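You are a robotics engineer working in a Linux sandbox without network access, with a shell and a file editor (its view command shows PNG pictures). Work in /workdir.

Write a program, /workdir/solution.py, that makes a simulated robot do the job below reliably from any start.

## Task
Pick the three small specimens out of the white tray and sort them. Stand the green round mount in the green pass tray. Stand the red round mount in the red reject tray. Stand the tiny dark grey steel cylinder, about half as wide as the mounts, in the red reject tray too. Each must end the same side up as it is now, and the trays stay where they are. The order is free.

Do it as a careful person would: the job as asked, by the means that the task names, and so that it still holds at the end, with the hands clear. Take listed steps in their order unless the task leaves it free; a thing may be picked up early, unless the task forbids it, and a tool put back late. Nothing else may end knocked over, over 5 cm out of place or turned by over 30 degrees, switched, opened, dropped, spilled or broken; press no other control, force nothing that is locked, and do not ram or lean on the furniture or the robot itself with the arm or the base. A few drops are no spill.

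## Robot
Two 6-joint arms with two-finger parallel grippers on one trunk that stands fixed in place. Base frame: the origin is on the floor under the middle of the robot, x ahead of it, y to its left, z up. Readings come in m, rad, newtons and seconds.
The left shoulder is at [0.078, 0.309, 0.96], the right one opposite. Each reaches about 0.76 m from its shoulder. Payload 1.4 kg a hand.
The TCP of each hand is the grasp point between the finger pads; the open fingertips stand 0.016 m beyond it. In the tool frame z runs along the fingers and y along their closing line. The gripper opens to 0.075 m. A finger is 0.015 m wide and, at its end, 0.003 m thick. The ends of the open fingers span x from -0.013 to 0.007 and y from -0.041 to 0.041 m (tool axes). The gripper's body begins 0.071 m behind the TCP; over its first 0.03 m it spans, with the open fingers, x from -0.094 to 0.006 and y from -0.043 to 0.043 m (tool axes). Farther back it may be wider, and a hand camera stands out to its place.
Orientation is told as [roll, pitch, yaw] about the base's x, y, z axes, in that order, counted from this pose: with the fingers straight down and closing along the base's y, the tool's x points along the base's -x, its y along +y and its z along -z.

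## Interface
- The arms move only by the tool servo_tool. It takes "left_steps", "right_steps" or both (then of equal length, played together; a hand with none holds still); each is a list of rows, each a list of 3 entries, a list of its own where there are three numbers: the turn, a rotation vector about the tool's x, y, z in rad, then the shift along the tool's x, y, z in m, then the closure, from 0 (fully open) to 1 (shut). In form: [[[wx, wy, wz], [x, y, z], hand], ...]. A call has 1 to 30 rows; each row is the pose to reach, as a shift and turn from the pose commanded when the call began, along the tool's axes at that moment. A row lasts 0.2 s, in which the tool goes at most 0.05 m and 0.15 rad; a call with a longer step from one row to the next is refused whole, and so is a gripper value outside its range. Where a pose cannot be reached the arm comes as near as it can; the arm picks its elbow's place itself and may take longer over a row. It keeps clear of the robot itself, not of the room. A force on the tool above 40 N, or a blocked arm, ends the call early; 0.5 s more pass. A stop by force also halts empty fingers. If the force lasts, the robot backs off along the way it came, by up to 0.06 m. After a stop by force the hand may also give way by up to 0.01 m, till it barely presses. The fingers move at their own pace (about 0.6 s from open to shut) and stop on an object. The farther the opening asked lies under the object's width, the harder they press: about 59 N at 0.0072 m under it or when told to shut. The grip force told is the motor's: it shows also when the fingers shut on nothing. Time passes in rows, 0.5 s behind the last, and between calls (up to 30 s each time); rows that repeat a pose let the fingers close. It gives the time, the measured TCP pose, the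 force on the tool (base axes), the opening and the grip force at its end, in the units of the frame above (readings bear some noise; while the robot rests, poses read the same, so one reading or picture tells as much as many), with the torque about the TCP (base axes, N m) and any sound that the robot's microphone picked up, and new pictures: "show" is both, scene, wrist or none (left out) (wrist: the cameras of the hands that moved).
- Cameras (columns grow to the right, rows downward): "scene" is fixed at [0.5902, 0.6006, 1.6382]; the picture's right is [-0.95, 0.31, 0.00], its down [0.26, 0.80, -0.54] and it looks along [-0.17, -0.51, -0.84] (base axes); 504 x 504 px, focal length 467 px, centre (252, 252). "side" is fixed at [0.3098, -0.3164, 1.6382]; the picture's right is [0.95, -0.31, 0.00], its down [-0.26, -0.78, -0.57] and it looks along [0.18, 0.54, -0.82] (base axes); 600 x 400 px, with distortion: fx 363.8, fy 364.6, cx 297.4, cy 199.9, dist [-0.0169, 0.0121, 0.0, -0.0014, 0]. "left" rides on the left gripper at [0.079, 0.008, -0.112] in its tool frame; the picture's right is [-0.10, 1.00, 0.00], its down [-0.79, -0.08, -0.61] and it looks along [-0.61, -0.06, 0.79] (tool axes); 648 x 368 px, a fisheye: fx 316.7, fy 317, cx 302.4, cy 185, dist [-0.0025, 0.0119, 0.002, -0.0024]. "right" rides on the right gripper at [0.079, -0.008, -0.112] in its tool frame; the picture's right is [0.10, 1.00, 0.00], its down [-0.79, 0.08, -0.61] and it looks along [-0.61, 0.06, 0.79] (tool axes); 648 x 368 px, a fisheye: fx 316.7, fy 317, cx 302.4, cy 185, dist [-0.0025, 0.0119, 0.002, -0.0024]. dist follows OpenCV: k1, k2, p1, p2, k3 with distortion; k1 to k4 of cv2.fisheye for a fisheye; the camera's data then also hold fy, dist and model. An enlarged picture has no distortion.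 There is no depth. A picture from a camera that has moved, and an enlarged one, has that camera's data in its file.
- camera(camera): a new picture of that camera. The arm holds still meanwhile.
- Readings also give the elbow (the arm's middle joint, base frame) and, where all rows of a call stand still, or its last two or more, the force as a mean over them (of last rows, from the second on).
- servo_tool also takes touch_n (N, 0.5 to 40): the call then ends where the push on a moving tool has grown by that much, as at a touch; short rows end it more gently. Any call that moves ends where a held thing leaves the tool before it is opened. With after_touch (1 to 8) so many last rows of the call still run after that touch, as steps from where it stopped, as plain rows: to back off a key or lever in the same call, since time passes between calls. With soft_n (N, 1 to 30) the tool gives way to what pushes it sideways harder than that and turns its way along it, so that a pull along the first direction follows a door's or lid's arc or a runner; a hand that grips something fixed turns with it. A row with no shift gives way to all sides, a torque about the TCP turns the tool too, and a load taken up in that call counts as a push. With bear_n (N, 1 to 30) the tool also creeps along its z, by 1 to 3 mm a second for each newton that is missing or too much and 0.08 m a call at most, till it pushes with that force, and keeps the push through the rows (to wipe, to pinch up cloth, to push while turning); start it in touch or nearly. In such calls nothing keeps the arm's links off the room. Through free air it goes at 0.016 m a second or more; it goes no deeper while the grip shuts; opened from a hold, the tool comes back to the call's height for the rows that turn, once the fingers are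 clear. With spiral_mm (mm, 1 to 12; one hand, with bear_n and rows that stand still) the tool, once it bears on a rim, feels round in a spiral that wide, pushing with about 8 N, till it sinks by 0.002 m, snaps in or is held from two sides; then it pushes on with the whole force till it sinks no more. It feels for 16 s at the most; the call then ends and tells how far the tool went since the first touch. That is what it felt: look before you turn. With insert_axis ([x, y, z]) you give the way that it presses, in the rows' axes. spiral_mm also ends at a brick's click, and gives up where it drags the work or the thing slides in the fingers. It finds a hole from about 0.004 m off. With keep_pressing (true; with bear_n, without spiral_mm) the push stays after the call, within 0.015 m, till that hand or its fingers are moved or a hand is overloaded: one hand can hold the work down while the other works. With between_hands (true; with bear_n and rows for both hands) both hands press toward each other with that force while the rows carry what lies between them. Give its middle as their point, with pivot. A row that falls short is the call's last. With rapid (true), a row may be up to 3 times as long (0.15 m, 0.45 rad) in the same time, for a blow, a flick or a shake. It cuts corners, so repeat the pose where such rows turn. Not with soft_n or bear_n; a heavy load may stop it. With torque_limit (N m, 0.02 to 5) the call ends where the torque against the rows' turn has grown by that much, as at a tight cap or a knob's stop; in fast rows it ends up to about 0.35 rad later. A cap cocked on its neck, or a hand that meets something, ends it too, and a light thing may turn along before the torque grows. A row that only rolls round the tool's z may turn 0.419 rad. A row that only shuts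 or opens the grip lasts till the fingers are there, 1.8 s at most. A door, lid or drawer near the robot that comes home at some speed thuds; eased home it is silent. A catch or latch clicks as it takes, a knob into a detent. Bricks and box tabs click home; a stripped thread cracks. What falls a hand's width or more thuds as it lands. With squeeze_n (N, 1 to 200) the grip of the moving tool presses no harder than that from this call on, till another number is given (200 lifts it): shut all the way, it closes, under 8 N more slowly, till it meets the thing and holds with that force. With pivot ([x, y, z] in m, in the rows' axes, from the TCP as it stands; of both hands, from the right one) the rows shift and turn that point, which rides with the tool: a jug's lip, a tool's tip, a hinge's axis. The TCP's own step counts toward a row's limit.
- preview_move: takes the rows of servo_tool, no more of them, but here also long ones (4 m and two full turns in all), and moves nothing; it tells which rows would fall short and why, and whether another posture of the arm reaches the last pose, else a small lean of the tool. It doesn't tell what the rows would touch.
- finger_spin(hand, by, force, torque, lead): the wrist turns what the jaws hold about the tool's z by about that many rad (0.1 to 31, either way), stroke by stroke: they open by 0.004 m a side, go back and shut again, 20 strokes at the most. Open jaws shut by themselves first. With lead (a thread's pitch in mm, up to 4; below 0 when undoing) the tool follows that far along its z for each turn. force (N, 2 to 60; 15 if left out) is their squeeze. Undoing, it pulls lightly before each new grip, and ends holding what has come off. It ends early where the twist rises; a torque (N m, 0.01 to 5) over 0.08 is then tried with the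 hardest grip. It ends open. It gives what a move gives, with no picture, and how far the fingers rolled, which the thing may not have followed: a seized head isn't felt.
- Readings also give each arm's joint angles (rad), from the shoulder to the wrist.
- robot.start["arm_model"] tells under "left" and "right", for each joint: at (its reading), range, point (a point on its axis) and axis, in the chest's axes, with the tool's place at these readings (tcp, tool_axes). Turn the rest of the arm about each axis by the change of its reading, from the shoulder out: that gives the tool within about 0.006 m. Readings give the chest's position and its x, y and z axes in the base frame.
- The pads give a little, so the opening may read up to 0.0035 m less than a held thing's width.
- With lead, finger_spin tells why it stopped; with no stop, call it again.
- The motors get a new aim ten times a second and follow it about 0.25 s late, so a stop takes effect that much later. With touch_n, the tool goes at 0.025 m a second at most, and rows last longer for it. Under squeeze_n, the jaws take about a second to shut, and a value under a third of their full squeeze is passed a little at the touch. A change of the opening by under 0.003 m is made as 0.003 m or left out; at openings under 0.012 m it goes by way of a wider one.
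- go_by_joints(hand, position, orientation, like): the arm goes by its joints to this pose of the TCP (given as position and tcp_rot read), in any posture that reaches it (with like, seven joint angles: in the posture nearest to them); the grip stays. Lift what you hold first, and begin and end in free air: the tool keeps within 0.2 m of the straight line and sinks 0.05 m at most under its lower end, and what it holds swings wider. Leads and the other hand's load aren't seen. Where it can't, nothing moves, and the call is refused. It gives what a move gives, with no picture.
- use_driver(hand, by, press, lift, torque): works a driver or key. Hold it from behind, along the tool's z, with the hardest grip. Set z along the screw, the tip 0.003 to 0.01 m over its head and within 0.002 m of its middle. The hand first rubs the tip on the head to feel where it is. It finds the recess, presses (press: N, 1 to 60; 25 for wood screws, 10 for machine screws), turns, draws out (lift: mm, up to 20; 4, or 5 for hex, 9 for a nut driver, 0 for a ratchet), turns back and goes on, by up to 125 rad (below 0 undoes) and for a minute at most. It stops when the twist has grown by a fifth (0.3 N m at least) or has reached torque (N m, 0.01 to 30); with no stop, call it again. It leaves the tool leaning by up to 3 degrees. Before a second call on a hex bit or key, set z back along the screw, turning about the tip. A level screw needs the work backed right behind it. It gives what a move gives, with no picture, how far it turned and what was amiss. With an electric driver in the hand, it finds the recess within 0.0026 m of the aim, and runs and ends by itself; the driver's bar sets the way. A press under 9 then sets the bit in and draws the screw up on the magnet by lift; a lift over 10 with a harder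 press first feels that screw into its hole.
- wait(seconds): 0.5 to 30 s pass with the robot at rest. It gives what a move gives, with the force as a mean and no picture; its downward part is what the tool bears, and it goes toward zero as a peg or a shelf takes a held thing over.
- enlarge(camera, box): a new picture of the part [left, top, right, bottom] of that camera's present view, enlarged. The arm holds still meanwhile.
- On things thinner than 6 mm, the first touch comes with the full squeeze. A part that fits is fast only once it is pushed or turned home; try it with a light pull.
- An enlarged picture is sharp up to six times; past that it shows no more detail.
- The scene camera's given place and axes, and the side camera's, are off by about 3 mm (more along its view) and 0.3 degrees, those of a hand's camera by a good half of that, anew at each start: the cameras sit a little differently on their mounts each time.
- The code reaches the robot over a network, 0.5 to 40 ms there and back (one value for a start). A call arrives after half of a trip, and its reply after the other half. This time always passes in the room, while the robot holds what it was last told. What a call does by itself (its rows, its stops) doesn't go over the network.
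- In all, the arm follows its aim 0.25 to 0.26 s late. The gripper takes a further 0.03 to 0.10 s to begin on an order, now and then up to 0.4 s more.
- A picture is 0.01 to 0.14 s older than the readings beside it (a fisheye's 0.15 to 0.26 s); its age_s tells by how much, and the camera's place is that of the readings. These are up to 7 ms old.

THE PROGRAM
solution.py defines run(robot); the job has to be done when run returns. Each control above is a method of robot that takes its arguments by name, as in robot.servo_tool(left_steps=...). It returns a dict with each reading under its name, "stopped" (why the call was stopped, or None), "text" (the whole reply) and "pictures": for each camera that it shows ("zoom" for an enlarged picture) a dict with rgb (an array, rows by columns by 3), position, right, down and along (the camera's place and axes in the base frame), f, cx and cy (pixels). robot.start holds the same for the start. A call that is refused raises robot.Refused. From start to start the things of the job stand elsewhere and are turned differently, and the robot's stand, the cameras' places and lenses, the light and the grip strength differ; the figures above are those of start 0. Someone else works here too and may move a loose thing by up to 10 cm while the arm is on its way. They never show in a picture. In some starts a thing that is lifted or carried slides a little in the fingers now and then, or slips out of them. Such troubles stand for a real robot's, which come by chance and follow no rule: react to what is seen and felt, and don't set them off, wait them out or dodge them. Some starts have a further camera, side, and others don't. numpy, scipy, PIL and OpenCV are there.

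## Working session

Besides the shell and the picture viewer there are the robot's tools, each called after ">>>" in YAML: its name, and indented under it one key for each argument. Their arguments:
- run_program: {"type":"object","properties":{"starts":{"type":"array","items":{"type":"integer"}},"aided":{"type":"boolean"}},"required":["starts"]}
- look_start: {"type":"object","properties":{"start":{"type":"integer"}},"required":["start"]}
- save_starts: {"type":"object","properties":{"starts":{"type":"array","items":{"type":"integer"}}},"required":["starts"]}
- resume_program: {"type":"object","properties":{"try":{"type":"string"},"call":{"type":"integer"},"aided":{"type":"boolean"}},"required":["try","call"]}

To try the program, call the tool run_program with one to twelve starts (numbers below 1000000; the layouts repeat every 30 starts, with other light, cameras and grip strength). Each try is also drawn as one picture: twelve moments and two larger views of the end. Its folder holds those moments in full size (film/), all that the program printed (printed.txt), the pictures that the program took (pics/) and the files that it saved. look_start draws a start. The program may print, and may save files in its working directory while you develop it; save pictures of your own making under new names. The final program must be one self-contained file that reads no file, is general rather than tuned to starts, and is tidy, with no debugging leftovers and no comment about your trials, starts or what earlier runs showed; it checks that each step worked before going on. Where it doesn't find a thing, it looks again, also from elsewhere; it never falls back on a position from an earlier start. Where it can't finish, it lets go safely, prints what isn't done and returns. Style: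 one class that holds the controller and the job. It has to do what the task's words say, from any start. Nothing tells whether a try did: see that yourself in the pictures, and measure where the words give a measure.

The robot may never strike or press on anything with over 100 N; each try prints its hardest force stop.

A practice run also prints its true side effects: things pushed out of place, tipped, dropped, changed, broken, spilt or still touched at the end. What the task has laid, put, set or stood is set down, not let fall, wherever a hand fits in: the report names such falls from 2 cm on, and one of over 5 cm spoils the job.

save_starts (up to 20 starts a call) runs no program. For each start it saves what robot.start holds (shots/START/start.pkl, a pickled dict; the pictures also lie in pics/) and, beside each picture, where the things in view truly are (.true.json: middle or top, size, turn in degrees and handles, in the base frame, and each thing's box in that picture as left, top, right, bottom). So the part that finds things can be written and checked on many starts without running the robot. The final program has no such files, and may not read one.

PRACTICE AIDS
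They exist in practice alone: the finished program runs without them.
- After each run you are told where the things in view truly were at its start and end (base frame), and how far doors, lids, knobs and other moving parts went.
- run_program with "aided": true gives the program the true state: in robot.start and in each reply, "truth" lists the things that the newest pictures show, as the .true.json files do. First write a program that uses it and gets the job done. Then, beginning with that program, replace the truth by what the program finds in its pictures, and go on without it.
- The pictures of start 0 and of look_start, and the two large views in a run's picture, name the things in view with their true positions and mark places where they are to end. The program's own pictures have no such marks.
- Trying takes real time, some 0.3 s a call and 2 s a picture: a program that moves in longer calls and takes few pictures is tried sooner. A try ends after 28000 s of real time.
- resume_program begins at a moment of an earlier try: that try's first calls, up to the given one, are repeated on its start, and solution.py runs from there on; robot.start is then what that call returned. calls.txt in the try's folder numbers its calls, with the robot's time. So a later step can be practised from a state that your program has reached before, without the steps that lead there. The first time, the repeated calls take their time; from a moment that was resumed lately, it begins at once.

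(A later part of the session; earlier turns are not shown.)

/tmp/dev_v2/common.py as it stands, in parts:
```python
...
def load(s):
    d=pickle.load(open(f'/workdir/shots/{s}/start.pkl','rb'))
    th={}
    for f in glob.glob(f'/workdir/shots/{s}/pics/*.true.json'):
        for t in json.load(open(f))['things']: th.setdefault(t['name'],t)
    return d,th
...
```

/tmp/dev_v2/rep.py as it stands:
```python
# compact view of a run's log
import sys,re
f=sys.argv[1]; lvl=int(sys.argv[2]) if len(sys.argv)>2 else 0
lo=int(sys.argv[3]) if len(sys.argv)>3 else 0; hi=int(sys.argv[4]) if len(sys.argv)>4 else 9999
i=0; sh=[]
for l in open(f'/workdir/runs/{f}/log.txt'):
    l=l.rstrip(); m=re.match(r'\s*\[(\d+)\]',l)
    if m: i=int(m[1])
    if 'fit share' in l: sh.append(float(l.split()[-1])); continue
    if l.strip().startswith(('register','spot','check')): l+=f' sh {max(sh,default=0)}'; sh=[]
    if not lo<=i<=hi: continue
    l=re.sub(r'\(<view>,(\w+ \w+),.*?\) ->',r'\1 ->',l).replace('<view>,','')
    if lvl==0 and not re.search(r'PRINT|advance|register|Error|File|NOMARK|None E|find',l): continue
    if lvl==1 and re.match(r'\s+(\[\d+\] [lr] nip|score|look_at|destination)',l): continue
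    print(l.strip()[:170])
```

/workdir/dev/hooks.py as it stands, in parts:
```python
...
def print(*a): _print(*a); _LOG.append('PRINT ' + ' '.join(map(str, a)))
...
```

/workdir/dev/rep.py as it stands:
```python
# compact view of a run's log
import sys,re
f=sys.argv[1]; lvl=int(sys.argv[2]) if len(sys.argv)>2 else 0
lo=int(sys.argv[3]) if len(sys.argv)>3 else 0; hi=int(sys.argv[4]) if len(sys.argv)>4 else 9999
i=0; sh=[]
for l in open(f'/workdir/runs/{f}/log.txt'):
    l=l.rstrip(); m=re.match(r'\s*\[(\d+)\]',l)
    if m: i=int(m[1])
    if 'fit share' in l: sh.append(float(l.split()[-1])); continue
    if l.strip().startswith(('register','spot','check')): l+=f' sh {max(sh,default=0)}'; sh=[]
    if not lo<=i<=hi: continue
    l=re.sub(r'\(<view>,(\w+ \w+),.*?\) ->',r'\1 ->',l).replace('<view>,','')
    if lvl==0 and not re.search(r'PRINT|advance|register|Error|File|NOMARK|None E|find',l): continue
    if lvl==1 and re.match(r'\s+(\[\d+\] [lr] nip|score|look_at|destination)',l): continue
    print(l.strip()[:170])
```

View /workdir/dev/a.png

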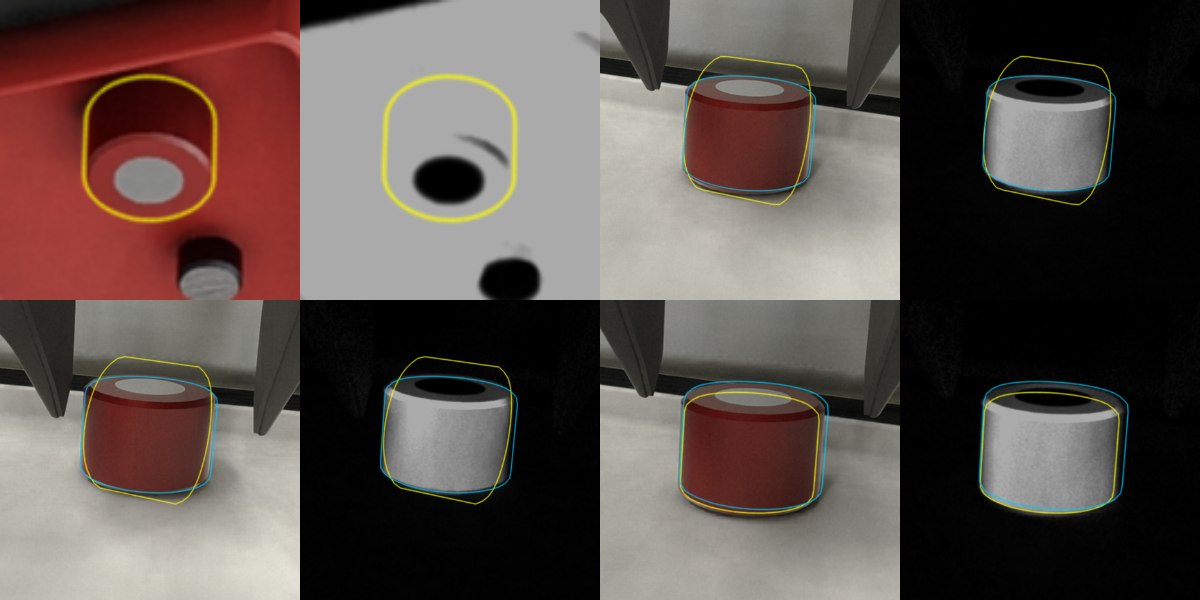

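>>> run_program:
  starts: [10,11,12,13,14,15,16,17,18,19]

```text
start 10: the program ran to its end; ended at 153 s after 120 calls; force stops 0; side effects: none; picture: runs/010_start10/film.png
truly, at the start (base frame, m): etched resin mount middle [0.423, 0.112, 0.814], turned -61.0 degrees; green pass tray middle [0.448, -0.453, 0.811], turned -122.0 degrees; polished resin mount middle [0.477, 0.06, 0.814], turned -101.0 degrees; red reject tray middle [0.435, -0.131, 0.811], turned -163.0 degrees; bolt section middle [0.43, 0.01, 0.809], turned 180.0 degrees; white mount tray middle [0.45, 0.06, 0.807], turned -90.0 degrees; spectrometer spark button middle [0.523, 0.15, 0.89], slid to -0.0 (shut 0.0, open 0.003); spectrometer power switch middle [0.515, -0.07, 0.885], turned to 0.0 degrees (shut 0.0, open 70.0); spectrometer setting sample middle [0.47, 0.38, 0.807], turned -100.0 degrees; second hardness bench drawer middle [0.54, 0.26, 0.665], slid to 0.0 (shut 0.0, open 0.38); micro tester start button middle [0.603, -0.43, 0.865], slid to -0.0 (shut 0.0, open 0.003); third hardness bench drawer middle [0.54, -0.36, 0.665], slid to 0.0 (shut 0.0, open 0.38)
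truly, at the end (base frame, m): etched resin mount middle [0.459, -0.458, 0.814], turned -125.0 degrees; green pass tray middle [0.448, -0.453, 0.811], turned -122.0 degrees; polished resin mount middle [0.411, -0.107, 0.814], turned -109.0 degrees; red reject tray middle [0.434, -0.131, 0.811], turned -163.0 degrees; bolt section middle [0.412, -0.137, 0.809], turned 169.0 degrees; spectrometer setting sample middle [0.47, 0.38, 0.807], turned -100.0 degrees; steel test disc middle [0.443, -0.638, 0.811], turned -93.0 degrees; steel test disc middle [0.497, -0.638, 0.811], turned -106.0 degrees; steel test disc middle [0.443, -0.7, 0.811], turned -109.0 degrees; micro tester start button middle [0.603, -0.43, 0.865], slid to -0.0 (shut 0.0, open 0.003); micro tester power switch middle [0.595, -0.52, 0.858], turned to 0.0 degrees (shut 0.0, open 70.0); blue disc tray middle [0.47, -0.7, 0.807], turned -90.0 degrees; steel test disc middle [0.497, -0.7, 0.811], turned -110.0 degrees; steel test disc middle [0.443, -0.762, 0.811], turned -90.0 degrees; spectrometer spark button middle [0.523, 0.15, 0.89], slid to -0.0 (shut 0.0, open 0.003); steel test disc middle [0.497, -0.762, 0.811], turned -97.0 degrees
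truly, parts that move: spectrometer spark button slides from 0 (shut) to 3 (open) mm: -0 at the start, -0 to -0 on the way, -0 at the end; spectrometer power switch turns from 0 (shut) to 70 (open) degrees: 0 at the start, 0 to 0 on the way, 0 at the end; second hardness bench drawer slides from 0 (shut) to 380 (open) mm: 0 at the start, 0 to 0 on the way, 0 at the end; micro tester start button slides from 0 (shut) to 3 (open) mm: -0 at the start, -0 to -0 on the way, -0 at the end; third hardness bench drawer slides from 0 (shut) to 380 (open) mm: 0 at the start, 0 to 0 on the way, 0 at the end; micro tester power switch turns from 0 (shut) to 70 (open) degrees: 0 at the start, 0 to 0 on the way, 0 at the end; diamond plunger slides from 0 (shut) to 35 (open) mm: 0 at the start, 0 to 0 on the way, 0 at the end
Trouble: the steel cylinder is not where it was.
Trouble: the right hand was stopped (stopped in row 11 (right hand): the held thing left the tool; the commanded pose is now the measured one).

start 11: the program ran to its end; ended at 141 s after 118 calls; force stops 0; side effects: none; picture: runs/010_start11/film.png
truly, at the start (base frame, m): etched resin mount middle [0.423, 0.075, 0.814], turned -61.0 degrees; green pass tray middle [0.428, -0.37, 0.811], turned 92.0 degrees; polished resin mount middle [0.477, 0.023, 0.814], turned -101.0 degrees; red reject tray middle [0.429, -0.189, 0.811], turned 15.0 degrees; bolt section middle [0.43, -0.027, 0.809], turned 180.0 degrees; spectrometer power switch middle [0.515, -0.12, 0.885], turned to 0.0 degrees (shut 0.0, open 70.0); spectrometer setting sample middle [0.47, 0.343, 0.807], turned -100.0 degrees; white mount tray middle [0.45, 0.023, 0.807], turned -90.0 degrees; spectrometer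 spark button middle [0.523, 0.1, 0.89], slid to -0.0 (shut 0.0, open 0.003); micro tester start button middle [0.603, -0.48, 0.865], slid to -0.0 (shut 0.0, open 0.003); microscope picture button middle [0.603, 0.68, 0.865], slid to -0.0 (shut 0.0, open 0.003); third hardness bench drawer middle [0.54, -0.41, 0.665], slid to 0.0 (shut 0.0, open 0.38); second hardness bench drawer middle [0.54, 0.21, 0.665], slid to 0.0 (shut 0.0, open 0.38)
truly, at the end (base frame, m): etched resin mount middle [0.439, -0.376, 0.814], turned -121.0 degrees; green pass tray middle [0.428, -0.37, 0.811], turned 92.0 degrees; polished resin mount middle [0.455, -0.18, 0.814], turned -101.0 degrees; red reject tray middle [0.428, -0.192, 0.811], turned 15.0 degrees; bolt section middle [0.409, -0.2, 0.809], turned -179.0 degrees; spectrometer setting sample middle [0.47, 0.343, 0.807], turned -100.0 degrees; steel test disc middle [0.443, -0.688, 0.811], turned -93.0 degrees; micro tester start button middle [0.603, -0.48, 0.865], slid to -0.0 (shut 0.0, open 0.003); micro tester power switch middle [0.595, -0.57, 0.858], turned to 0.0 degrees (shut 0.0, open 70.0); steel test disc middle [0.497, -0.688, 0.811], turned -106.0 degrees; steel test disc middle [0.443, -0.75, 0.811], turned -109.0 degrees; blue disc tray middle [0.47, -0.75, 0.807], turned -90.0 degrees; steel test disc middle [0.497, -0.75, 0.811], turned -110.0 degrees; third hardness bench drawer middle [0.54, -0.41, 0.665], slid to 0.0 (shut 0.0, open 0.38); microscope picture button middle [0.603, 0.68, 0.865], slid to -0.0 (shut 0.0, open 0.003); spectrometer power switch middle [0.515, -0.12, 0.885], turned to 0.0 degrees (shut 0.0, open 70.0)
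truly, parts that move: spectrometer power switch turns from 0 (shut) to 70 (open) degrees: 0 at the start, 0 to 0 on the way, 0 at the end; spectrometer spark button slides from 0 (shut) to 3 (open) mm: -0 at the start, -0 to -0 on the way, -0 at the end; micro tester start button slides from 0 (shut) to 3 (open) mm: -0 at the start, -0 to -0 on the way, -0 at the end; microscope picture button slides from 0 (shut) to 3 (open) mm: -0 at the start, -0 to -0 on the way, -0 at the end; third hardness bench drawer slides from 0 (shut) to 380 (open) mm: 0 at the start, 0 to 0 on the way, 0 at the end; second hardness bench drawer slides from 0 (shut) to 380 (open) mm: 0 at the start, 0 to 0 on the way, 0 at the end; micro tester power switch turns from 0 (shut) to 70 (open) degrees: 0 at the start, 0 to 0 on the way, 0 at the end; diamond plunger slides from 0 (shut) to 35 (open) mm: 0 at the start, 0 to 0 on the way, 0 at the end

start 12: the program ran to its end; ended at 142 s after 118 calls; force stops 0; side effects: none; picture: runs/010_start12/film.png
truly, at the start (base frame, m): etched resin mount middle [0.423, 0.341, 0.814], turned -61.0 degrees; green pass tray middle [0.452, -0.204, 0.811], turned 32.0 degrees; polished resin mount middle [0.477, 0.289, 0.814], turned -101.0 degrees; red reject tray middle [0.435, 0.091, 0.811], turned 76.0 degrees; bolt section middle [0.43, 0.239, 0.809], turned 180.0 degrees; spectrometer power switch middle [0.515, -0.07, 0.885], turned to 0.0 degrees (shut 0.0, open 70.0); spectrometer spark button middle [0.523, 0.15, 0.89], slid to -0.0 (shut 0.0, open 0.003); spectrometer setting sample middle [0.47, 0.609, 0.807], turned -100.0 degrees; white mount tray middle [0.45, 0.289, 0.807], turned -90.0 degrees
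truly, at the end (base frame, m): etched resin mount middle [0.445, -0.192, 0.814], turned -48.0 degrees; green pass tray middle [0.452, -0.204, 0.811], turned 32.0 degrees; polished resin mount middle [0.449, 0.107, 0.814], turned -102.0 degrees; red reject tray middle [0.435, 0.091, 0.811], turned 76.0 degrees; bolt section middle [0.431, 0.066, 0.809], turned 178.0 degrees; white mount tray middle [0.45, 0.288, 0.807], turned -90.0 degrees; steel test disc middle [0.443, -0.638, 0.811], turned -93.0 degrees; spectrometer setting sample middle [0.47, 0.609, 0.807], turned -100.0 degrees; steel test disc middle [0.497, -0.638, 0.811], turned -106.0 degrees; micro tester start button middle [0.603, -0.43, 0.865], slid to -0.0 (shut 0.0, open 0.003); micro tester power switch middle [0.595, -0.52, 0.858], turned to 0.0 degrees (shut 0.0, open 70.0); steel test disc middle [0.443, -0.7, 0.811], turned -109.0 degrees; blue disc tray middle [0.47, -0.7, 0.807], turned -90.0 degrees; steel test disc middle [0.497, -0.7, 0.811], turned -110.0 degrees; spectrometer spark button middle [0.523, 0.15, 0.89], slid to -0.0 (shut 0.0, open 0.003); steel test disc middle [0.443, -0.762, 0.811], turned -90.0 degrees
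truly, parts that move: spectrometer power switch turns from 0 (shut) to 70 (open) degrees: 0 at the start, 0 to 0 on the way, 0 at the end; spectrometer spark button slides from 0 (shut) to 3 (open) mm: -0 at the start, -0 to -0 on the way, -0 at the end; microscope picture button slides from 0 (shut) to 3 (open) mm: -0 at the start, -0 to -0 on the way, -0 at the end; micro tester start button slides from 0 (shut) to 3 (open) mm: -0 at the start, -0 to -0 on the way, -0 at the end; micro tester power switch turns from 0 (shut) to 70 (open) degrees: 0 at the start, 0 to 0 on the way, 0 at the end; second hardness bench drawer slides from 0 (shut) to 380 (open) mm: 0 at the start, 0 to 0 on the way, 0 at the end; third hardness bench drawer slides from 0 (shut) to 380 (open) mm: 0 at the start, 0 to 0 on the way, 0 at the end

start 13: the program ran to its end; ended at 148 s after 125 calls; force stops 0; side effects: none; picture: runs/010_start13/film.png
truly, at the start (base frame, m): etched resin mount middle [0.423, 0.372, 0.814], turned -61.0 degrees; green pass tray middle [0.429, -0.055, 0.811], turned 84.0 degrees; polished resin mount middle [0.477, 0.32, 0.814], turned -101.0 degrees; red reject tray middle [0.446, 0.111, 0.811], turned 6.0 degrees; bolt section middle [0.43, 0.27, 0.809], turned -180.0 degrees; white mount tray middle [0.45, 0.32, 0.807], turned -90.0 degrees; spectrometer power switch middle [0.515, -0.07, 0.885], turned to 0.0 degrees (shut 0.0, open 70.0); spectrometer spark button middle [0.523, 0.15, 0.89], slid to -0.0 (shut 0.0, open 0.003); spectrometer setting sample middle [0.47, 0.64, 0.807], turned -100.0 degrees; second hardness bench drawer middle [0.54, 0.26, 0.665], slid to 0.0 (shut 0.0, open 0.38); microscope picture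 button middle [0.603, 0.73, 0.865], slid to -0.0 (shut 0.0, open 0.003)
truly, at the end (base frame, m): etched resin mount middle [0.428, -0.057, 0.814], turned -58.0 degrees; green pass tray middle [0.429, -0.055, 0.811], turned 84.0 degrees; polished resin mount middle [0.468, 0.118, 0.814], turned -104.0 degrees; red reject tray middle [0.446, 0.111, 0.811], turned 6.0 degrees; bolt section middle [0.422, 0.108, 0.809], turned 179.0 degrees; white mount tray middle [0.45, 0.32, 0.807], turned -90.0 degrees; steel test disc middle [0.443, -0.638, 0.811], turned -93.0 degrees; spectrometer setting sample middle [0.47, 0.64, 0.807], turned -100.0 degrees; steel test disc middle [0.497, -0.638, 0.811], turned -106.0 degrees; steel test disc middle [0.443, -0.7, 0.811], turned -109.0 degrees; micro tester start button middle [0.603, -0.43, 0.865], slid to -0.0 (shut 0.0, open 0.003); micro tester power switch middle [0.595, -0.52, 0.858], turned to 0.0 degrees (shut 0.0, open 70.0); blue disc tray middle [0.47, -0.7, 0.807], turned -90.0 degrees; steel test disc middle [0.497, -0.7, 0.811], turned -110.0 degrees; spectrometer spark button middle [0.523, 0.15, 0.89], slid to -0.0 (shut 0.0, open 0.003); steel test disc middle [0.443, -0.762, 0.811], turned -90.0 degrees
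truly, parts that move: spectrometer power switch turns from 0 (shut) to 70 (open) degrees: 0 at the start, 0 to 0 on the way, 0 at the end; spectrometer spark button slides from 0 (shut) to 3 (open) mm: -0 at the start, -0 to -0 on the way, -0 at the end; second hardness bench drawer slides from 0 (shut) to 380 (open) mm: 0 at the start, 0 to 0 on the way, 0 at the end; microscope picture button slides from 0 (shut) to 3 (open) mm: -0 at the start, -0 to -0 on the way, -0 at the end; micro tester start button slides from 0 (shut) to 3 (open) mm: -0 at the start, -0 to -0 on the way, -0 at the end; micro tester power switch turns from 0 (shut) to 70 (open) degrees: 0 at the start, 0 to 0 on the way, 0 at the end; third hardness bench drawer slides from 0 (shut) to 380 (open) mm: 0 at the start, 0 to 0 on the way, 0 at the end
Trouble: the green mount is not where it was.

start 14: the program ran to its end; ended at 144 s after 122 calls; force stops 0; side effects: none; picture: runs/010_start14/film.png
truly, at the start (base frame, m): etched resin mount middle [0.423, 0.118, 0.814], turned -61.0 degrees; green pass tray middle [0.452, -0.342, 0.811], turned -15.0 degrees; polished resin mount middle [0.477, 0.066, 0.814], turned -101.0 degrees; red reject tray middle [0.431, -0.141, 0.811], turned 100.0 degrees; bolt section middle [0.43, 0.016, 0.809], turned 180.0 degrees; spectrometer setting sample middle [0.47, 0.386, 0.807], turned -100.0 degrees; spectrometer power switch middle [0.515, -0.12, 0.885], turned to 0.0 degrees (shut 0.0, open 70.0); white mount tray middle [0.45, 0.066, 0.807], turned -90.0 degrees; spectrometer spark button middle [0.523, 0.1, 0.89], slid to -0.0 (shut 0.0, open 0.003); microscope picture button middle [0.603, 0.68, 0.865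], slid to -0.0 (shut 0.0, open 0.003)
truly, at the end (base frame, m): etched resin mount middle [0.456, -0.343, 0.814], turned -121.0 degrees; green pass tray middle [0.452, -0.342, 0.811], turned -15.0 degrees; polished resin mount middle [0.439, -0.167, 0.814], turned -100.0 degrees; red reject tray middle [0.431, -0.141, 0.811], turned 100.0 degrees; bolt section middle [0.455, -0.131, 0.809], turned -179.0 degrees; spectrometer setting sample middle [0.47, 0.386, 0.807], turned -100.0 degrees; steel test disc middle [0.443, -0.688, 0.811], turned -93.0 degrees; micro tester start button middle [0.603, -0.48, 0.865], slid to -0.0 (shut 0.0, open 0.003); micro tester power switch middle [0.595, -0.57, 0.858], turned to 0.0 degrees (shut 0.0, open 70.0); steel test disc middle [0.497, -0.688, 0.811], turned -106.0 degrees; steel test disc middle [0.443, -0.75, 0.811], turned -109.0 degrees; blue disc tray middle [0.47, -0.75, 0.807], turned -90.0 degrees; spectrometer power switch middle [0.515, -0.12, 0.885], turned to 0.0 degrees (shut 0.0, open 70.0); third hardness bench drawer middle [0.54, -0.41, 0.665], slid to 0.0 (shut 0.0, open 0.38); steel test disc middle [0.497, -0.75, 0.811], turned -110.0 degrees; microscope picture button middle [0.603, 0.68, 0.865], slid to -0.0 (shut 0.0, open 0.003)
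truly, parts that move: spectrometer power switch turns from 0 (shut) to 70 (open) degrees: 0 at the start, 0 to 0 on the way, 0 at the end; spectrometer spark button slides from 0 (shut) to 3 (open) mm: -0 at the start, -0 to -0 on the way, -0 at the end; microscope picture button slides from 0 (shut) to 3 (open) mm: -0 at the start, -0 to -0 on the way, -0 at the end; micro tester start button slides from 0 (shut) to 3 (open) mm: -0 at the start, -0 to -0 on the way, -0 at the end; micro tester power switch turns from 0 (shut) to 70 (open) degrees: 0 at the start, 0 to 0 on the way, 0 at the end; third hardness bench drawer slides from 0 (shut) to 380 (open) mm: 0 at the start, 0 to 0 on the way, 0 at the end; second hardness bench drawer slides from 0 (shut) to 380 (open) mm: 0 at the start, 0 to 0 on the way, 0 at the end; spark stand clamp lever turns from -4 (shut) to 100 (open) degrees: 100 at the start, 100 to 100 on the way, 100 at the end

start 15: the program ran to its end; ended at 142 s after 116 calls; force stops 0; side effects: none; picture: runs/010_start15/film.png
truly, at the start (base frame, m): etched resin mount middle [0.473, 0.399, 0.814], turned -61.0 degrees; green pass tray middle [0.49, -0.089, 0.811], turned -93.0 degrees; polished resin mount middle [0.527, 0.347, 0.814], turned -101.0 degrees; red reject tray middle [0.507, 0.086, 0.811], turned 106.0 degrees; bolt section middle [0.48, 0.297, 0.809], turned 180.0 degrees; spectrometer power switch middle [0.565, -0.07, 0.885], turned to 0.0 degrees (shut 0.0, open 70.0); spectrometer spark button middle [0.573, 0.15, 0.89], slid to -0.0 (shut 0.0, open 0.003); spectrometer setting sample middle [0.52, 0.667, 0.807], turned -100.0 degrees; white mount tray middle [0.5, 0.347, 0.807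], turned -90.0 degrees
truly, at the end (base frame, m): etched resin mount middle [0.508, -0.075, 0.814], turned -47.0 degrees; green pass tray middle [0.49, -0.089, 0.811], turned -93.0 degrees; polished resin mount middle [0.508, 0.052, 0.814], turned -103.0 degrees; red reject tray middle [0.507, 0.087, 0.811], turned 106.0 degrees; bolt section middle [0.503, 0.102, 0.809], turned 179.0 degrees; white mount tray middle [0.5, 0.347, 0.807], turned -90.0 degrees; steel test disc middle [0.493, -0.638, 0.811], turned -93.0 degrees; spectrometer setting sample middle [0.52, 0.667, 0.807], turned -100.0 degrees; steel test disc middle [0.547, -0.638, 0.811], turned -106.0 degrees; steel test disc middle [0.493, -0.7, 0.811], turned -109.0 degrees; blue disc tray middle [0.52, -0.7, 0.807], turned -90.0 degrees; micro tester start button middle [0.653, -0.43, 0.865], slid to -0.0 (shut 0.0, open 0.003); micro tester power switch middle [0.645, -0.52, 0.858], turned to 0.0 degrees (shut 0.0, open 70.0); steel test disc middle [0.547, -0.7, 0.811], turned -110.0 degrees; spectrometer spark button middle [0.573, 0.15, 0.89], slid to -0.0 (shut 0.0, open 0.003); steel test disc middle [0.493, -0.762, 0.811], turned -90.0 degrees
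truly, parts that move: spectrometer power switch turns from 0 (shut) to 70 (open) degrees: 0 at the start, 0 to 0 on the way, 0 at the end; spectrometer spark button slides from 0 (shut) to 3 (open) mm: -0 at the start, -0 to -0 on the way, -0 at the end; micro tester start button slides from 0 (shut) to 3 (open) mm: -0 at the start, -0 to -0 on the way, -0 at the end; micro tester power switch turns from 0 (shut) to 70 (open) degrees: 0 at the start, 0 to 0 on the way, 0 at the end; second hardness bench drawer slides from 0 (shut) to 380 (open) mm: 0 at the start, 0 to 0 on the way, 0 at the end; spark stand clamp lever turns from -4 (shut) to 100 (open) degrees: 100 at the start, 100 to 100 on the way, 100 at the end; microscope focus dial turns from 0 (shut) to 240 (open) degrees: 0 at the start, 0 to 0 on the way, 0 at the end; microscope picture button slides from 0 (shut) to 3 (open) mm: -0 at the start, -0 to -0 on the way, -0 at the end

start 16: the program ran to its end; ended at 138 s after 115 calls; force stops 0; side effects: none; picture: runs/010_start16/film.png
truly, at the start (base frame, m): etched resin mount middle [0.423, 0.387, 0.814], turned -61.0 degrees; green pass tray middle [0.445, -0.131, 0.811], turned -37.0 degrees; polished resin mount middle [0.477, 0.335, 0.814], turned -101.0 degrees; red reject tray middle [0.432, 0.135, 0.811], turned -130.0 degrees; bolt section middle [0.43, 0.285, 0.809], turned 180.0 degrees; spectrometer power switch middle [0.515, -0.02, 0.885], turned to 0.0 degrees (shut 0.0, open 70.0); spectrometer spark button middle [0.523, 0.2, 0.89], slid to -0.0 (shut 0.0, open 0.003); spectrometer setting sample middle [0.47, 0.655, 0.807], turned -100.0 degrees; white mount tray middle [0.45, 0.335, 0.807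], turned -90.0 degrees
truly, at the end (base frame, m): etched resin mount middle [0.443, -0.137, 0.814], turned -45.0 degrees; green pass tray middle [0.445, -0.131, 0.811], turned -37.0 degrees; polished resin mount middle [0.446, 0.15, 0.814], turned -102.0 degrees; red reject tray middle [0.432, 0.135, 0.811], turned -130.0 degrees; bolt section middle [0.425, 0.111, 0.809], turned 178.0 degrees; white mount tray middle [0.45, 0.335, 0.807], turned -90.0 degrees; steel test disc middle [0.443, -0.588, 0.811], turned -93.0 degrees; steel test disc middle [0.443, -0.65, 0.811], turned -109.0 degrees; steel test disc middle [0.497, -0.588, 0.811], turned -106.0 degrees; blue disc tray middle [0.47, -0.65, 0.807], turned -90.0 degrees; spectrometer setting sample middle [0.47, 0.655, 0.807], turned -100.0 degrees; steel test disc middle [0.497, -0.65, 0.811], turned -110.0 degrees; micro tester power switch middle [0.595, -0.47, 0.858], turned to 0.0 degrees (shut 0.0, open 70.0); steel test disc middle [0.443, -0.712, 0.811], turned -90.0 degrees; spectrometer spark button middle [0.523, 0.2, 0.89], slid to -0.0 (shut 0.0, open 0.003); micro tester start button middle [0.603, -0.38, 0.865], slid to -0.0 (shut 0.0, open 0.003)
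truly, parts that move: spectrometer power switch turns from 0 (shut) to 70 (open) degrees: 0 at the start, 0 to 0 on the way, 0 at the end; spectrometer spark button slides from 0 (shut) to 3 (open) mm: -0 at the start, -0 to -0 on the way, -0 at the end; second hardness bench drawer slides from 0 (shut) to 380 (open) mm: 0 at the start, 0 to 0 on the way, 0 at the end; micro tester power switch turns from 0 (shut) to 70 (open) degrees: 0 at the start, 0 to 0 on the way, 0 at the end; micro tester start button slides from 0 (shut) to 3 (open) mm: -0 at the start, -0 to -0 on the way, -0 at the end; third hardness bench drawer slides from 0 (shut) to 380 (open) mm: 0 at the start, 0 to 0 on the way, 0 at the end

start 17: the program ran to its end; ended at 151 s after 127 calls; force stops 0; side effects: none; picture: runs/010_start17/film.png
truly, at the start (base frame, m): etched resin mount middle [0.523, 0.256, 0.814], turned -61.0 degrees; green pass tray middle [0.551, -0.139, 0.811], turned 3.0 degrees; polished resin mount middle [0.577, 0.204, 0.814], turned -101.0 degrees; red reject tray middle [0.54, 0.023, 0.811], turned 100.0 degrees; bolt section middle [0.53, 0.154, 0.809], turned 180.0 degrees; spectrometer power switch middle [0.615, -0.12, 0.885], turned to 0.0 degrees (shut 0.0, open 70.0); spectrometer setting sample middle [0.57, 0.524, 0.807], turned -100.0 degrees; spectrometer spark button middle [0.623, 0.1, 0.89], slid to -0.0 (shut 0.0, open 0.003); white mount tray middle [0.55, 0.204, 0.807], turned -90.0 degrees
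truly, at the end (base frame, m): etched resin mount middle [0.523, -0.133, 0.814], turned -61.0 degrees; green pass tray middle [0.551, -0.139, 0.811], turned 3.0 degrees; polished resin mount middle [0.54, -0.011, 0.814], turned -102.0 degrees; red reject tray middle [0.54, 0.023, 0.811], turned 100.0 degrees; bolt section middle [0.536, 0.039, 0.809], turned 177.0 degrees; spectrometer setting sample middle [0.57, 0.524, 0.807], turned -100.0 degrees; steel test disc middle [0.543, -0.688, 0.811], turned -93.0 degrees; white mount tray middle [0.55, 0.204, 0.807], turned -90.0 degrees; steel test disc middle [0.597, -0.688, 0.811], turned -106.0 degrees; steel test disc middle [0.543, -0.75, 0.811], turned -109.0 degrees; micro tester start button middle [0.703, -0.48, 0.865], slid to -0.0 (shut 0.0, open 0.003)
truly, parts that move: spectrometer power switch turns from 0 (shut) to 70 (open) degrees: 0 at the start, 0 to 0 on the way, 0 at the end; spectrometer spark button slides from 0 (shut) to 3 (open) mm: -0 at the start, -0 to -0 on the way, -0 at the end; micro tester start button slides from 0 (shut) to 3 (open) mm: -0 at the start, -0 to -0 on the way, -0 at the end; second hardness bench drawer slides from 0 (shut) to 380 (open) mm: 0 at the start, 0 to 0 on the way, 0 at the end; spark stand clamp lever turns from -4 (shut) to 100 (open) degrees: 100 at the start, 100 to 100 on the way, 100 at the end; third hardness bench drawer slides from 0 (shut) to 380 (open) mm: 0 at the start, 0 to 0 on the way, 0 at the end
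Trouble: the red mount is not where it was.

start 18: the program ran to its end; ended at 141 s after 117 calls; force stops 0; side effects: none; picture: runs/010_start18/film.png
truly, at the start (base frame, m): etched resin mount middle [0.473, 0.377, 0.814], turned -61.0 degrees; green pass tray middle [0.481, -0.066, 0.811], turned -122.0 degrees; polished resin mount middle [0.527, 0.325, 0.814], turned -101.0 degrees; red reject tray middle [0.491, 0.138, 0.811], turned -85.0 degrees; bolt section middle [0.48, 0.275, 0.809], turned 180.0 degrees; white mount tray middle [0.5, 0.325, 0.807], turned -90.0 degrees; spectrometer power switch middle [0.565, -0.07, 0.885], turned to 0.0 degrees (shut 0.0, open 70.0); spectrometer spark button middle [0.573, 0.15, 0.89], slid to -0.0 (shut 0.0, open 0.003); spectrometer setting sample middle [0.52, 0.645, 0.807], turned -100.0 degrees
truly, at the end (base frame, m): etched resin mount middle [0.48, -0.07, 0.814], turned -16.0 degrees; green pass tray middle [0.481, -0.066, 0.811], turned -122.0 degrees; polished resin mount middle [0.485, 0.154, 0.814], turned -103.0 degrees; red reject tray middle [0.491, 0.138, 0.811], turned -85.0 degrees; bolt section middle [0.496, 0.114, 0.809], turned 179.0 degrees; white mount tray middle [0.5, 0.325, 0.807], turned -90.0 degrees; steel test disc middle [0.493, -0.638, 0.811], turned -93.0 degrees; spectrometer setting sample middle [0.52, 0.645, 0.807], turned -100.0 degrees; steel test disc middle [0.547, -0.638, 0.811], turned -106.0 degrees; steel test disc middle [0.493, -0.7, 0.811], turned -109.0 degrees; micro tester start button middle [0.653, -0.43, 0.865], slid to -0.0 (shut 0.0, open 0.003); micro tester power switch middle [0.645, -0.52, 0.858], turned to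 0.0 degrees (shut 0.0, open 70.0); blue disc tray middle [0.52, -0.7, 0.807], turned -90.0 degrees; steel test disc middle [0.547, -0.7, 0.811], turned -110.0 degrees; steel test disc middle [0.493, -0.762, 0.811], turned -90.0 degrees; spectrometer spark button middle [0.573, 0.15, 0.89], slid to -0.0 (shut 0.0, open 0.003)
truly, parts that move: spectrometer power switch turns from 0 (shut) to 70 (open) degrees: 0 at the start, 0 to 0 on the way, 0 at the end; spectrometer spark button slides from 0 (shut) to 3 (open) mm: -0 at the start, -0 to -0 on the way, -0 at the end; micro tester start button slides from 0 (shut) to 3 (open) mm: -0 at the start, -0 to -0 on the way, -0 at the end; micro tester power switch turns from 0 (shut) to 70 (open) degrees: 0 at the start, 0 to 0 on the way, 0 at the end; second hardness bench drawer slides from 0 (shut) to 380 (open) mm: 0 at the start, 0 to 0 on the way, 0 at the end; spark stand clamp lever turns from -4 (shut) to 100 (open) degrees: 100 at the start, 100 to 100 on the way, 100 at the end; microscope picture button slides from 0 (shut) to 3 (open) mm: -0 at the start, -0 to -0 on the way, -0 at the end; third hardness bench drawer slides from 0 (shut) to 380 (open) mm: 0 at the start, 0 to 0 on the way, 0 at the end

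start 19: the program ran to its end; ended at 141 s after 117 calls; force stops 0; side effects: none; picture: runs/010_start19/film.png
truly, at the start (base frame, m): etched resin mount middle [0.473, 0.437, 0.814], turned -61.0 degrees; green pass tray middle [0.488, 0.022, 0.811], turned -102.0 degrees; polished resin mount middle [0.527, 0.385, 0.814], turned -101.0 degrees; red reject tray middle [0.507, 0.199, 0.811], turned 99.0 degrees; bolt section middle [0.48, 0.335, 0.809], turned 180.0 degrees; white mount tray middle [0.5, 0.385, 0.807], turned -90.0 degrees; spectrometer power switch middle [0.565, -0.02, 0.885], turned to 0.0 degrees (shut 0.0, open 70.0); spectrometer spark button middle [0.573, 0.2, 0.89], slid to -0.0 (shut 0.0, open 0.003)
truly, at the end (base frame, m): etched resin mount middle [0.489, 0.017, 0.814], turned -16.0 degrees; green pass tray middle [0.488, 0.022, 0.811], turned -102.0 degrees; polished resin mount middle [0.511, 0.165, 0.814], turned -102.0 degrees; red reject tray middle [0.506, 0.199, 0.811], turned 99.0 degrees; bolt section middle [0.505, 0.216, 0.809], turned 180.0 degrees; white mount tray middle [0.5, 0.385, 0.807], turned -90.0 degrees; steel test disc middle [0.493, -0.588, 0.811], turned -93.0 degrees; steel test disc middle [0.493, -0.65, 0.811], turned -109.0 degrees; steel test disc middle [0.547, -0.588, 0.811], turned -106.0 degrees; blue disc tray middle [0.52, -0.65, 0.807], turned -90.0 degrees; steel test disc middle [0.547, -0.65, 0.811], turned -110.0 degrees; steel test disc middle [0.493, -0.712, 0.811], turned -90.0 degrees; spectrometer setting sample middle [0.52, 0.705, 0.807], turned -100.0 degrees; micro tester power switch middle [0.645, -0.47, 0.858], turned to 0.0 degrees (shut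 0.0, open 70.0); spectrometer spark button middle [0.573, 0.2, 0.89], slid to -0.0 (shut 0.0, open 0.003); micro tester start button middle [0.653, -0.38, 0.865], slid to -0.0 (shut 0.0, open 0.003)
truly, parts that move: spectrometer power switch turns from 0 (shut) to 70 (open) degrees: 0 at the start, 0 to 0 on the way, 0 at the end; spectrometer spark button slides from 0 (shut) to 3 (open) mm: -0 at the start, -0 to -0 on the way, -0 at the end; micro tester power switch turns from 0 (shut) to 70 (open) degrees: 0 at the start, 0 to 0 on the way, 0 at the end; micro tester start button slides from 0 (shut) to 3 (open) mm: -0 at the start, -0 to -0 on the way, -0 at the end; second hardness bench drawer slides from 0 (shut) to 380 (open) mm: 0 at the start, 0 to 0 on the way, 0 at the end; spark stand clamp lever turns from -4 (shut) to 100 (open) degrees: 100 at the start, 100 to 100 on the way, 100 at the end; microscope picture button slides from 0 (shut) to 3 (open) mm: -0 at the start, -0 to -0 on the way, -0 at the end; third hardness bench drawer slides from 0 (shut) to 380 (open) mm: 0 at the start, 0 to 0 on the way, 0 at the end
```

```bash
cd /workdir/dev; cp -r /workdir/dev /tmp/dev_v3; python3 rep.py 010_start10 1 | cut -c1-150 | sed -n 18,90p
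```

```text
check_camera (R) -> None [0.1, -0.8, 3.7] sh 1.0
[13] pic {'camera': 'right'}
register (R,white tray) -> True E [-1.0, -2.1, 1.6] d [-5.4, 12.4, 2.6] nip [350.0, 78.3, 901.2] <white tray [449.3, 66.8, 800.0] 90  > sh 1.0
spot red mount -> <red mount [478.0, 66.6, 803.3] 0  [0.99 0.78 0.  ]> sh 0
spot green mount -> <green mount [425.9, 119.5, 801.0] 0  [0.99 0.81 0.  ]> sh 0
spot steel cylinder -> <steel cylinder [430.1, 16.6, 802.8] 0  [0.93 0.89 0.  ]> sh 0
plan (<steel cylinder [430.1, 16.6, 804.0] 0  [0.93 0.89 0.  ]>) -> R
[13] t13.8 pick (R,steel cylinder)
[17] pic {'camera': 'right', 'box': [225, 0, 393, 168]}
spot steel cylinder -> None sh 0
PRINT Trouble: the steel cylinder is not where it was.
[17] t22.5 free (L)
[17] t22.5 free (R)
[17] t22.5 advance (steel cylinder)
[17] t22.5 find (steel cylinder)
[20] pic {'camera': 'scene', 'box': [79, 305, 265, 491]}
spot steel cylinder -> <steel cylinder [432.8, 77.2, 803.7] 0  [0.94 0.94 0.  ]> sh 0
[20] t28.0 advance (steel cylinder)
plan (<steel cylinder [432.8, 77.2, 804.0] 0  [0.94 0.94 0.  ]>) -> R
[20] t28.0 look_at (R,<white tray [449.3, 66.8, 800.0] 90  >,0.077)
[22] pic {'camera': 'right'}
register (R,white tray) -> True E [-0.9, -2.1, 1.8] d [-4.7, 11.8, 2.7] nip [353.9, 64.7, 896.3] <white tray [449.3, 66.8, 800.0] 90  > sh 1.0
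spot red mount -> <red mount [477.6, 66.4, 803.7] 0  [0.98 0.77 0.  ]> sh 0
spot green mount -> <green mount [425.7, 119.6, 801.2] 0  [0.99 0.83 0.  ]> sh 0
spot steel cylinder -> <steel cylinder [433.1, 77.2, 803.1] 0  [0.89 0.82 0.  ]> sh 0
plan (<steel cylinder [433.1, 77.2, 804.0] 0  [0.89 0.82 0.  ]>) -> R
[22] t32.9 pick (R,steel cylinder)
[25] pic {'camera': 'right', 'box': [226, 0, 400, 174]}
spot steel cylinder -> <steel cylinder [433.4, 77.0, 802.0] 0  [0.93 0.84 0.  ]> sh 0
measure (R,steel cylinder) -> None E [-0.9, -2.1, 1.8] d [-4.7, 11.8, 4.7] nip [433.2, 77.4, 854.8]
approach (R,steel cylinder) -> <grip 40 15 0.0025 0.030>
lower (R,[433.4, 77.0, 818.5]) -> False
[30] pic {'camera': 'right', 'box': [216, 22, 404, 210]}
spot steel cylinder -> <steel cylinder [436.6, 78.3, 800.9] 0  [0.85 0.61 0.  ]> sh 0
measure (R,steel cylinder) -> None E [-0.9, -2.1, 1.8] d [-4.7, 11.8, 6.5] nip [434.1, 77.7, 820.5]
lower (R,[433.9, 77.5, 806.5]) -> False
[36] t50.4 place (R)
[38] pic {'camera': 'right'}
register (R,red tray) -> True E [-1.6, -2.3, 0.5] d [-3.3, 0.5, 5.1] nip [406.6, -156.9, 844.8] <red tray [435.4, -134.4, 800.0] 16  > sh 0.9
[38] t53.9 set_down (R,[405.4, -144.4, 804.0],<grip 40 -0 0.0025 0.030>)
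lower (R,[405.4, -144.4, 806.5]) -> True
[52] pic {'camera': 'right', 'box': [234, 4, 396, 166]}
spot steel cylinder -> <steel cylinder [411.8, -138.8, 804.1] 0  [0.99 0.87 0.  ]> sh 0
[52] t69.5 advance (red mount)
plan (<red mount [477.6, 66.4, 804.0] 0  [0.98 0.77 0.  ]>) -> R
[52] t69.5 look_at (R,<white tray [449.3, 66.8, 800.0] 90  >,0.066)
[54] pic {'camera': 'right'}
register (R,white tray) -> True E [-0.9, -2.1, 1.6] d [-5.0, 12.1, 2.6] nip [351.8, 78.0, 894.5] <white tray [449.3, 66.8, 800.0] 90  > sh 1.0
spot red mount -> <red mount [478.1, 66.7, 803.3] 0  [0.97 0.79 0.  ]> sh 0
spot green mount -> <green mount [425.6, 119.7, 801.3] 0  [0.99 0.84 0.  ]> sh 0
plan (<red mount [478.1, 66.7, 804.0] 0  [0.97 0.79 0.  ]>) -> R
[54] t72.1 pick (R,red mount)
[58] pic {'camera': 'right', 'box': [228, 0, 395, 167]}
spot red mount -> <red mount [478.7, 67.1, 802.0] 0  [0.99 0.79 0.  ]> sh 0
measure (R,red mount) -> None E [-0.9, -2.1, 1.6] d [-5.0, 12.1, 4.6] nip [477.7, 66.0, 855.3]
approach (R,red mount) -> <grip 40 -0 0.005 0.044>
lower (R,[478.7, 67.1, 821.0]) -> False
[62] pic {'camera': 'right', 'box': [214, 24, 398, 208]}
spot red mount -> <red mount [477.4, 67.0, 804.5] 0  [0.86 0.78 0.  ]> sh 0
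measure (R,red mount) -> None E [-0.9, -2.1, 1.6] d [-5.0, 12.1, 4.5] nip [478.0, 66.7, 821.4]
lower (R,[478.3, 67.1, 809.0]) -> False
[68] t89.4 place (R)
PRINT Trouble: the right hand was stopped (stopped in row 11 (right hand): the held thing left the tool; the commanded pose is now the measured one).
[70] t93.8 free (L)
[70] t93.8 free (R)
[70] t93.8 advance (red mount)
[70] t93.8 find (red mount)
[73] pic {'camera': 'scene', 'box': [67, 245, 240, 418]}
spot red mount -> None sh 0
[74] pic {'camera': 'side', 'box': [303, 148, 398, 243]}
spot red mount -> <red mount [410.5, -108.3, 803.5] 0  [0.95 0.77 0.  ]> sh 0
[74] t98.3 advance (green mount)
plan (<green mount [425.6, 119.7, 804.0] 0  [0.99 0.84 0.  ]>) -> R
```

View /workdir/runs/010_start10/film.png

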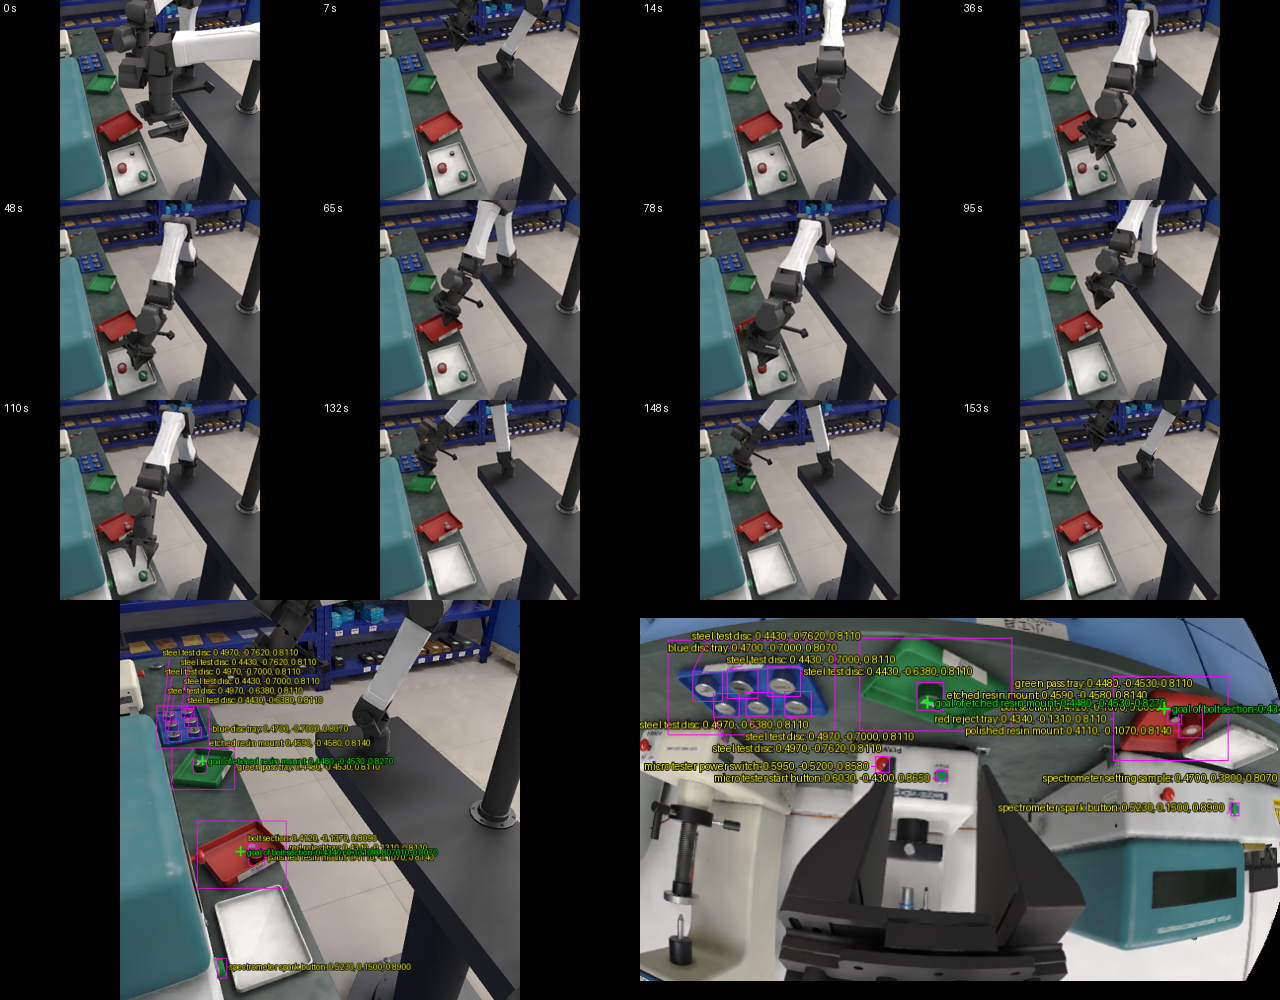

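```bash
cd /workdir/dev; cat t18.py; cat t16.py | head -40; python3 rep.py 010_start11 2 | grep -n "set_down" ; python3 - <<'E'
from common import *
d,th=load(0); m=d['arm_model']['left']
for k in m: print(k,np.round(m[k],3).tolist())
E
```

```text
# colours on the specimens in all recorded close looks
import pickle,sys,glob
exec(open('p1_head.py').read()+open('p2_geom.py').read()+open('p3_vis.py').read()+open('p4_ctl.py').read())
np.set_printoptions(suppress=True)
for f in sorted(glob.glob('../runs/009*/spots.pkl')):
    seen=set()
    for e in pickle.load(open(f,'rb')):
        if e['fn']=='spot' and len(e['args'])==4:
            v,n=e['args'][:2]; o=e['out'] or e['things'][n]
            key=(n,e['out'] is None,[t for t in TRAYS if outside(e['things'][t],o.foot)<0].__repr__())
            if key in seen or n[0]=='s': continue
            seen.add(key)
            tw=(v.eye-o.foot)*[1,1,0]; tw/=np.linalg.norm(tw); sd=np.cross(UP,tw)
            col=lambda p:np.array([sample(cv2.GaussianBlur(v.rgb[...,c],(0,0),2),project(v,p[None]))[0] for c in range(3)]).astype(int).tolist()
            fl=lambda a:o.foot+0.015*(np.cos(a)*tw+np.sin(a)*sd)+0.012*UP
            print(f.split('/')[2][4:],e['i'],n[0],key[1],key[2][2],'flank',col(fl(0)),col(fl(1)),col(fl(-1)),'top',col(o.foot+.02*UP+.0115*tw),'floor',col(o.foot+.03*sd))
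from common import load
exec(open('p1_head.py').read()+open('p2_geom.py').read()+open('p3_vis.py').read()+open('p4_ctl.py').read())
import time
d,th=load(1); S=SpecimenSorter(SimpleNamespace(start=d)); rng=np.random.default_rng(0); D=[]
t=time.time()
for _ in range(4000):
    h=S.hands[rng.integers(2)]; nip=np.array([rng.uniform(.4,.6),rng.uniform(-.45,.45),.809]); ax=tool_axes(0,-rng.choice(LEANS),rng.choice(HAND_YAWS))
    q=arm_posture(h.chain,*S.as_read(h,nip,ax))
    if q is not None: D.append((arm_stretch(h.shoulder,*S.as_read(h,nip,ax)),q[2]))
print((time.time()-t)/4000)
D=np.array(D)
for s in np.r_[np.arange(.44,.53,.01),.525,.53,.535]:
    m=abs(D[:,0]-s)<.002
    if m.any(): print(round(s,2),m.sum(),D[m,1].min().round(2),D[m,1].max().round(2))
print(th['red mount'],th['red tray'] if 'red tray' in th else th.keys())70:[29] t36.4 set_down (R,[403.6, -201.2, 804.0],<grip 40 -0 0.0025 0.030>)
137:[62] t76.0 set_down (R,[453.6, -181.2, 804.0],<grip 40 -0 0.005 0.044>)
200:[95] t120.9 set_down (R,[432.6, -372.7, 804.0],<grip 40 -0 0.005 0.044>)
at [-0.465, 0.205, 0.0, 1.597, 1.336, 1.578, -0.46]
range [[-2.583, 3.019], [-1.536, 2.059], [0.0, 0.0], [0.035, 3.054], [-1.536, 1.536], [0.035, 3.107], [-2.059, 2.059]]
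point [[0.06, 0.3, -0.041], [0.078, 0.309, 0.0], [0.078, 0.309, 0.0], [0.126, 0.333, 0.258], [0.351, 0.446, 0.261], [0.387, 0.464, 0.187], [0.352, 0.447, 0.151]]
axis [[0.0, 0.0, -1.0], [-0.449, 0.894, 0.0], [0.0, 0.0, 0.0], [-0.449, 0.894, 0.0], [-0.449, 0.894, 0.0], [0.894, 0.449, 0.003], [0.0, -0.008, 1.0]]Traceback (most recent call last):
  File "<stdin>", line 3, in <module>
    return _wrapfunc(a, 'round', decimals=decimals, out=out)
    return _wrapit(obj, method, *args, **kwds)
    result = getattr(arr, method)(*args, **kwds)
numpy._core._exceptions._UFuncOutputCastingError: Cannot cast ufunc 'multiply' output from dtype('float64') to dtype('bool') with casting rule 'same_kind'
```

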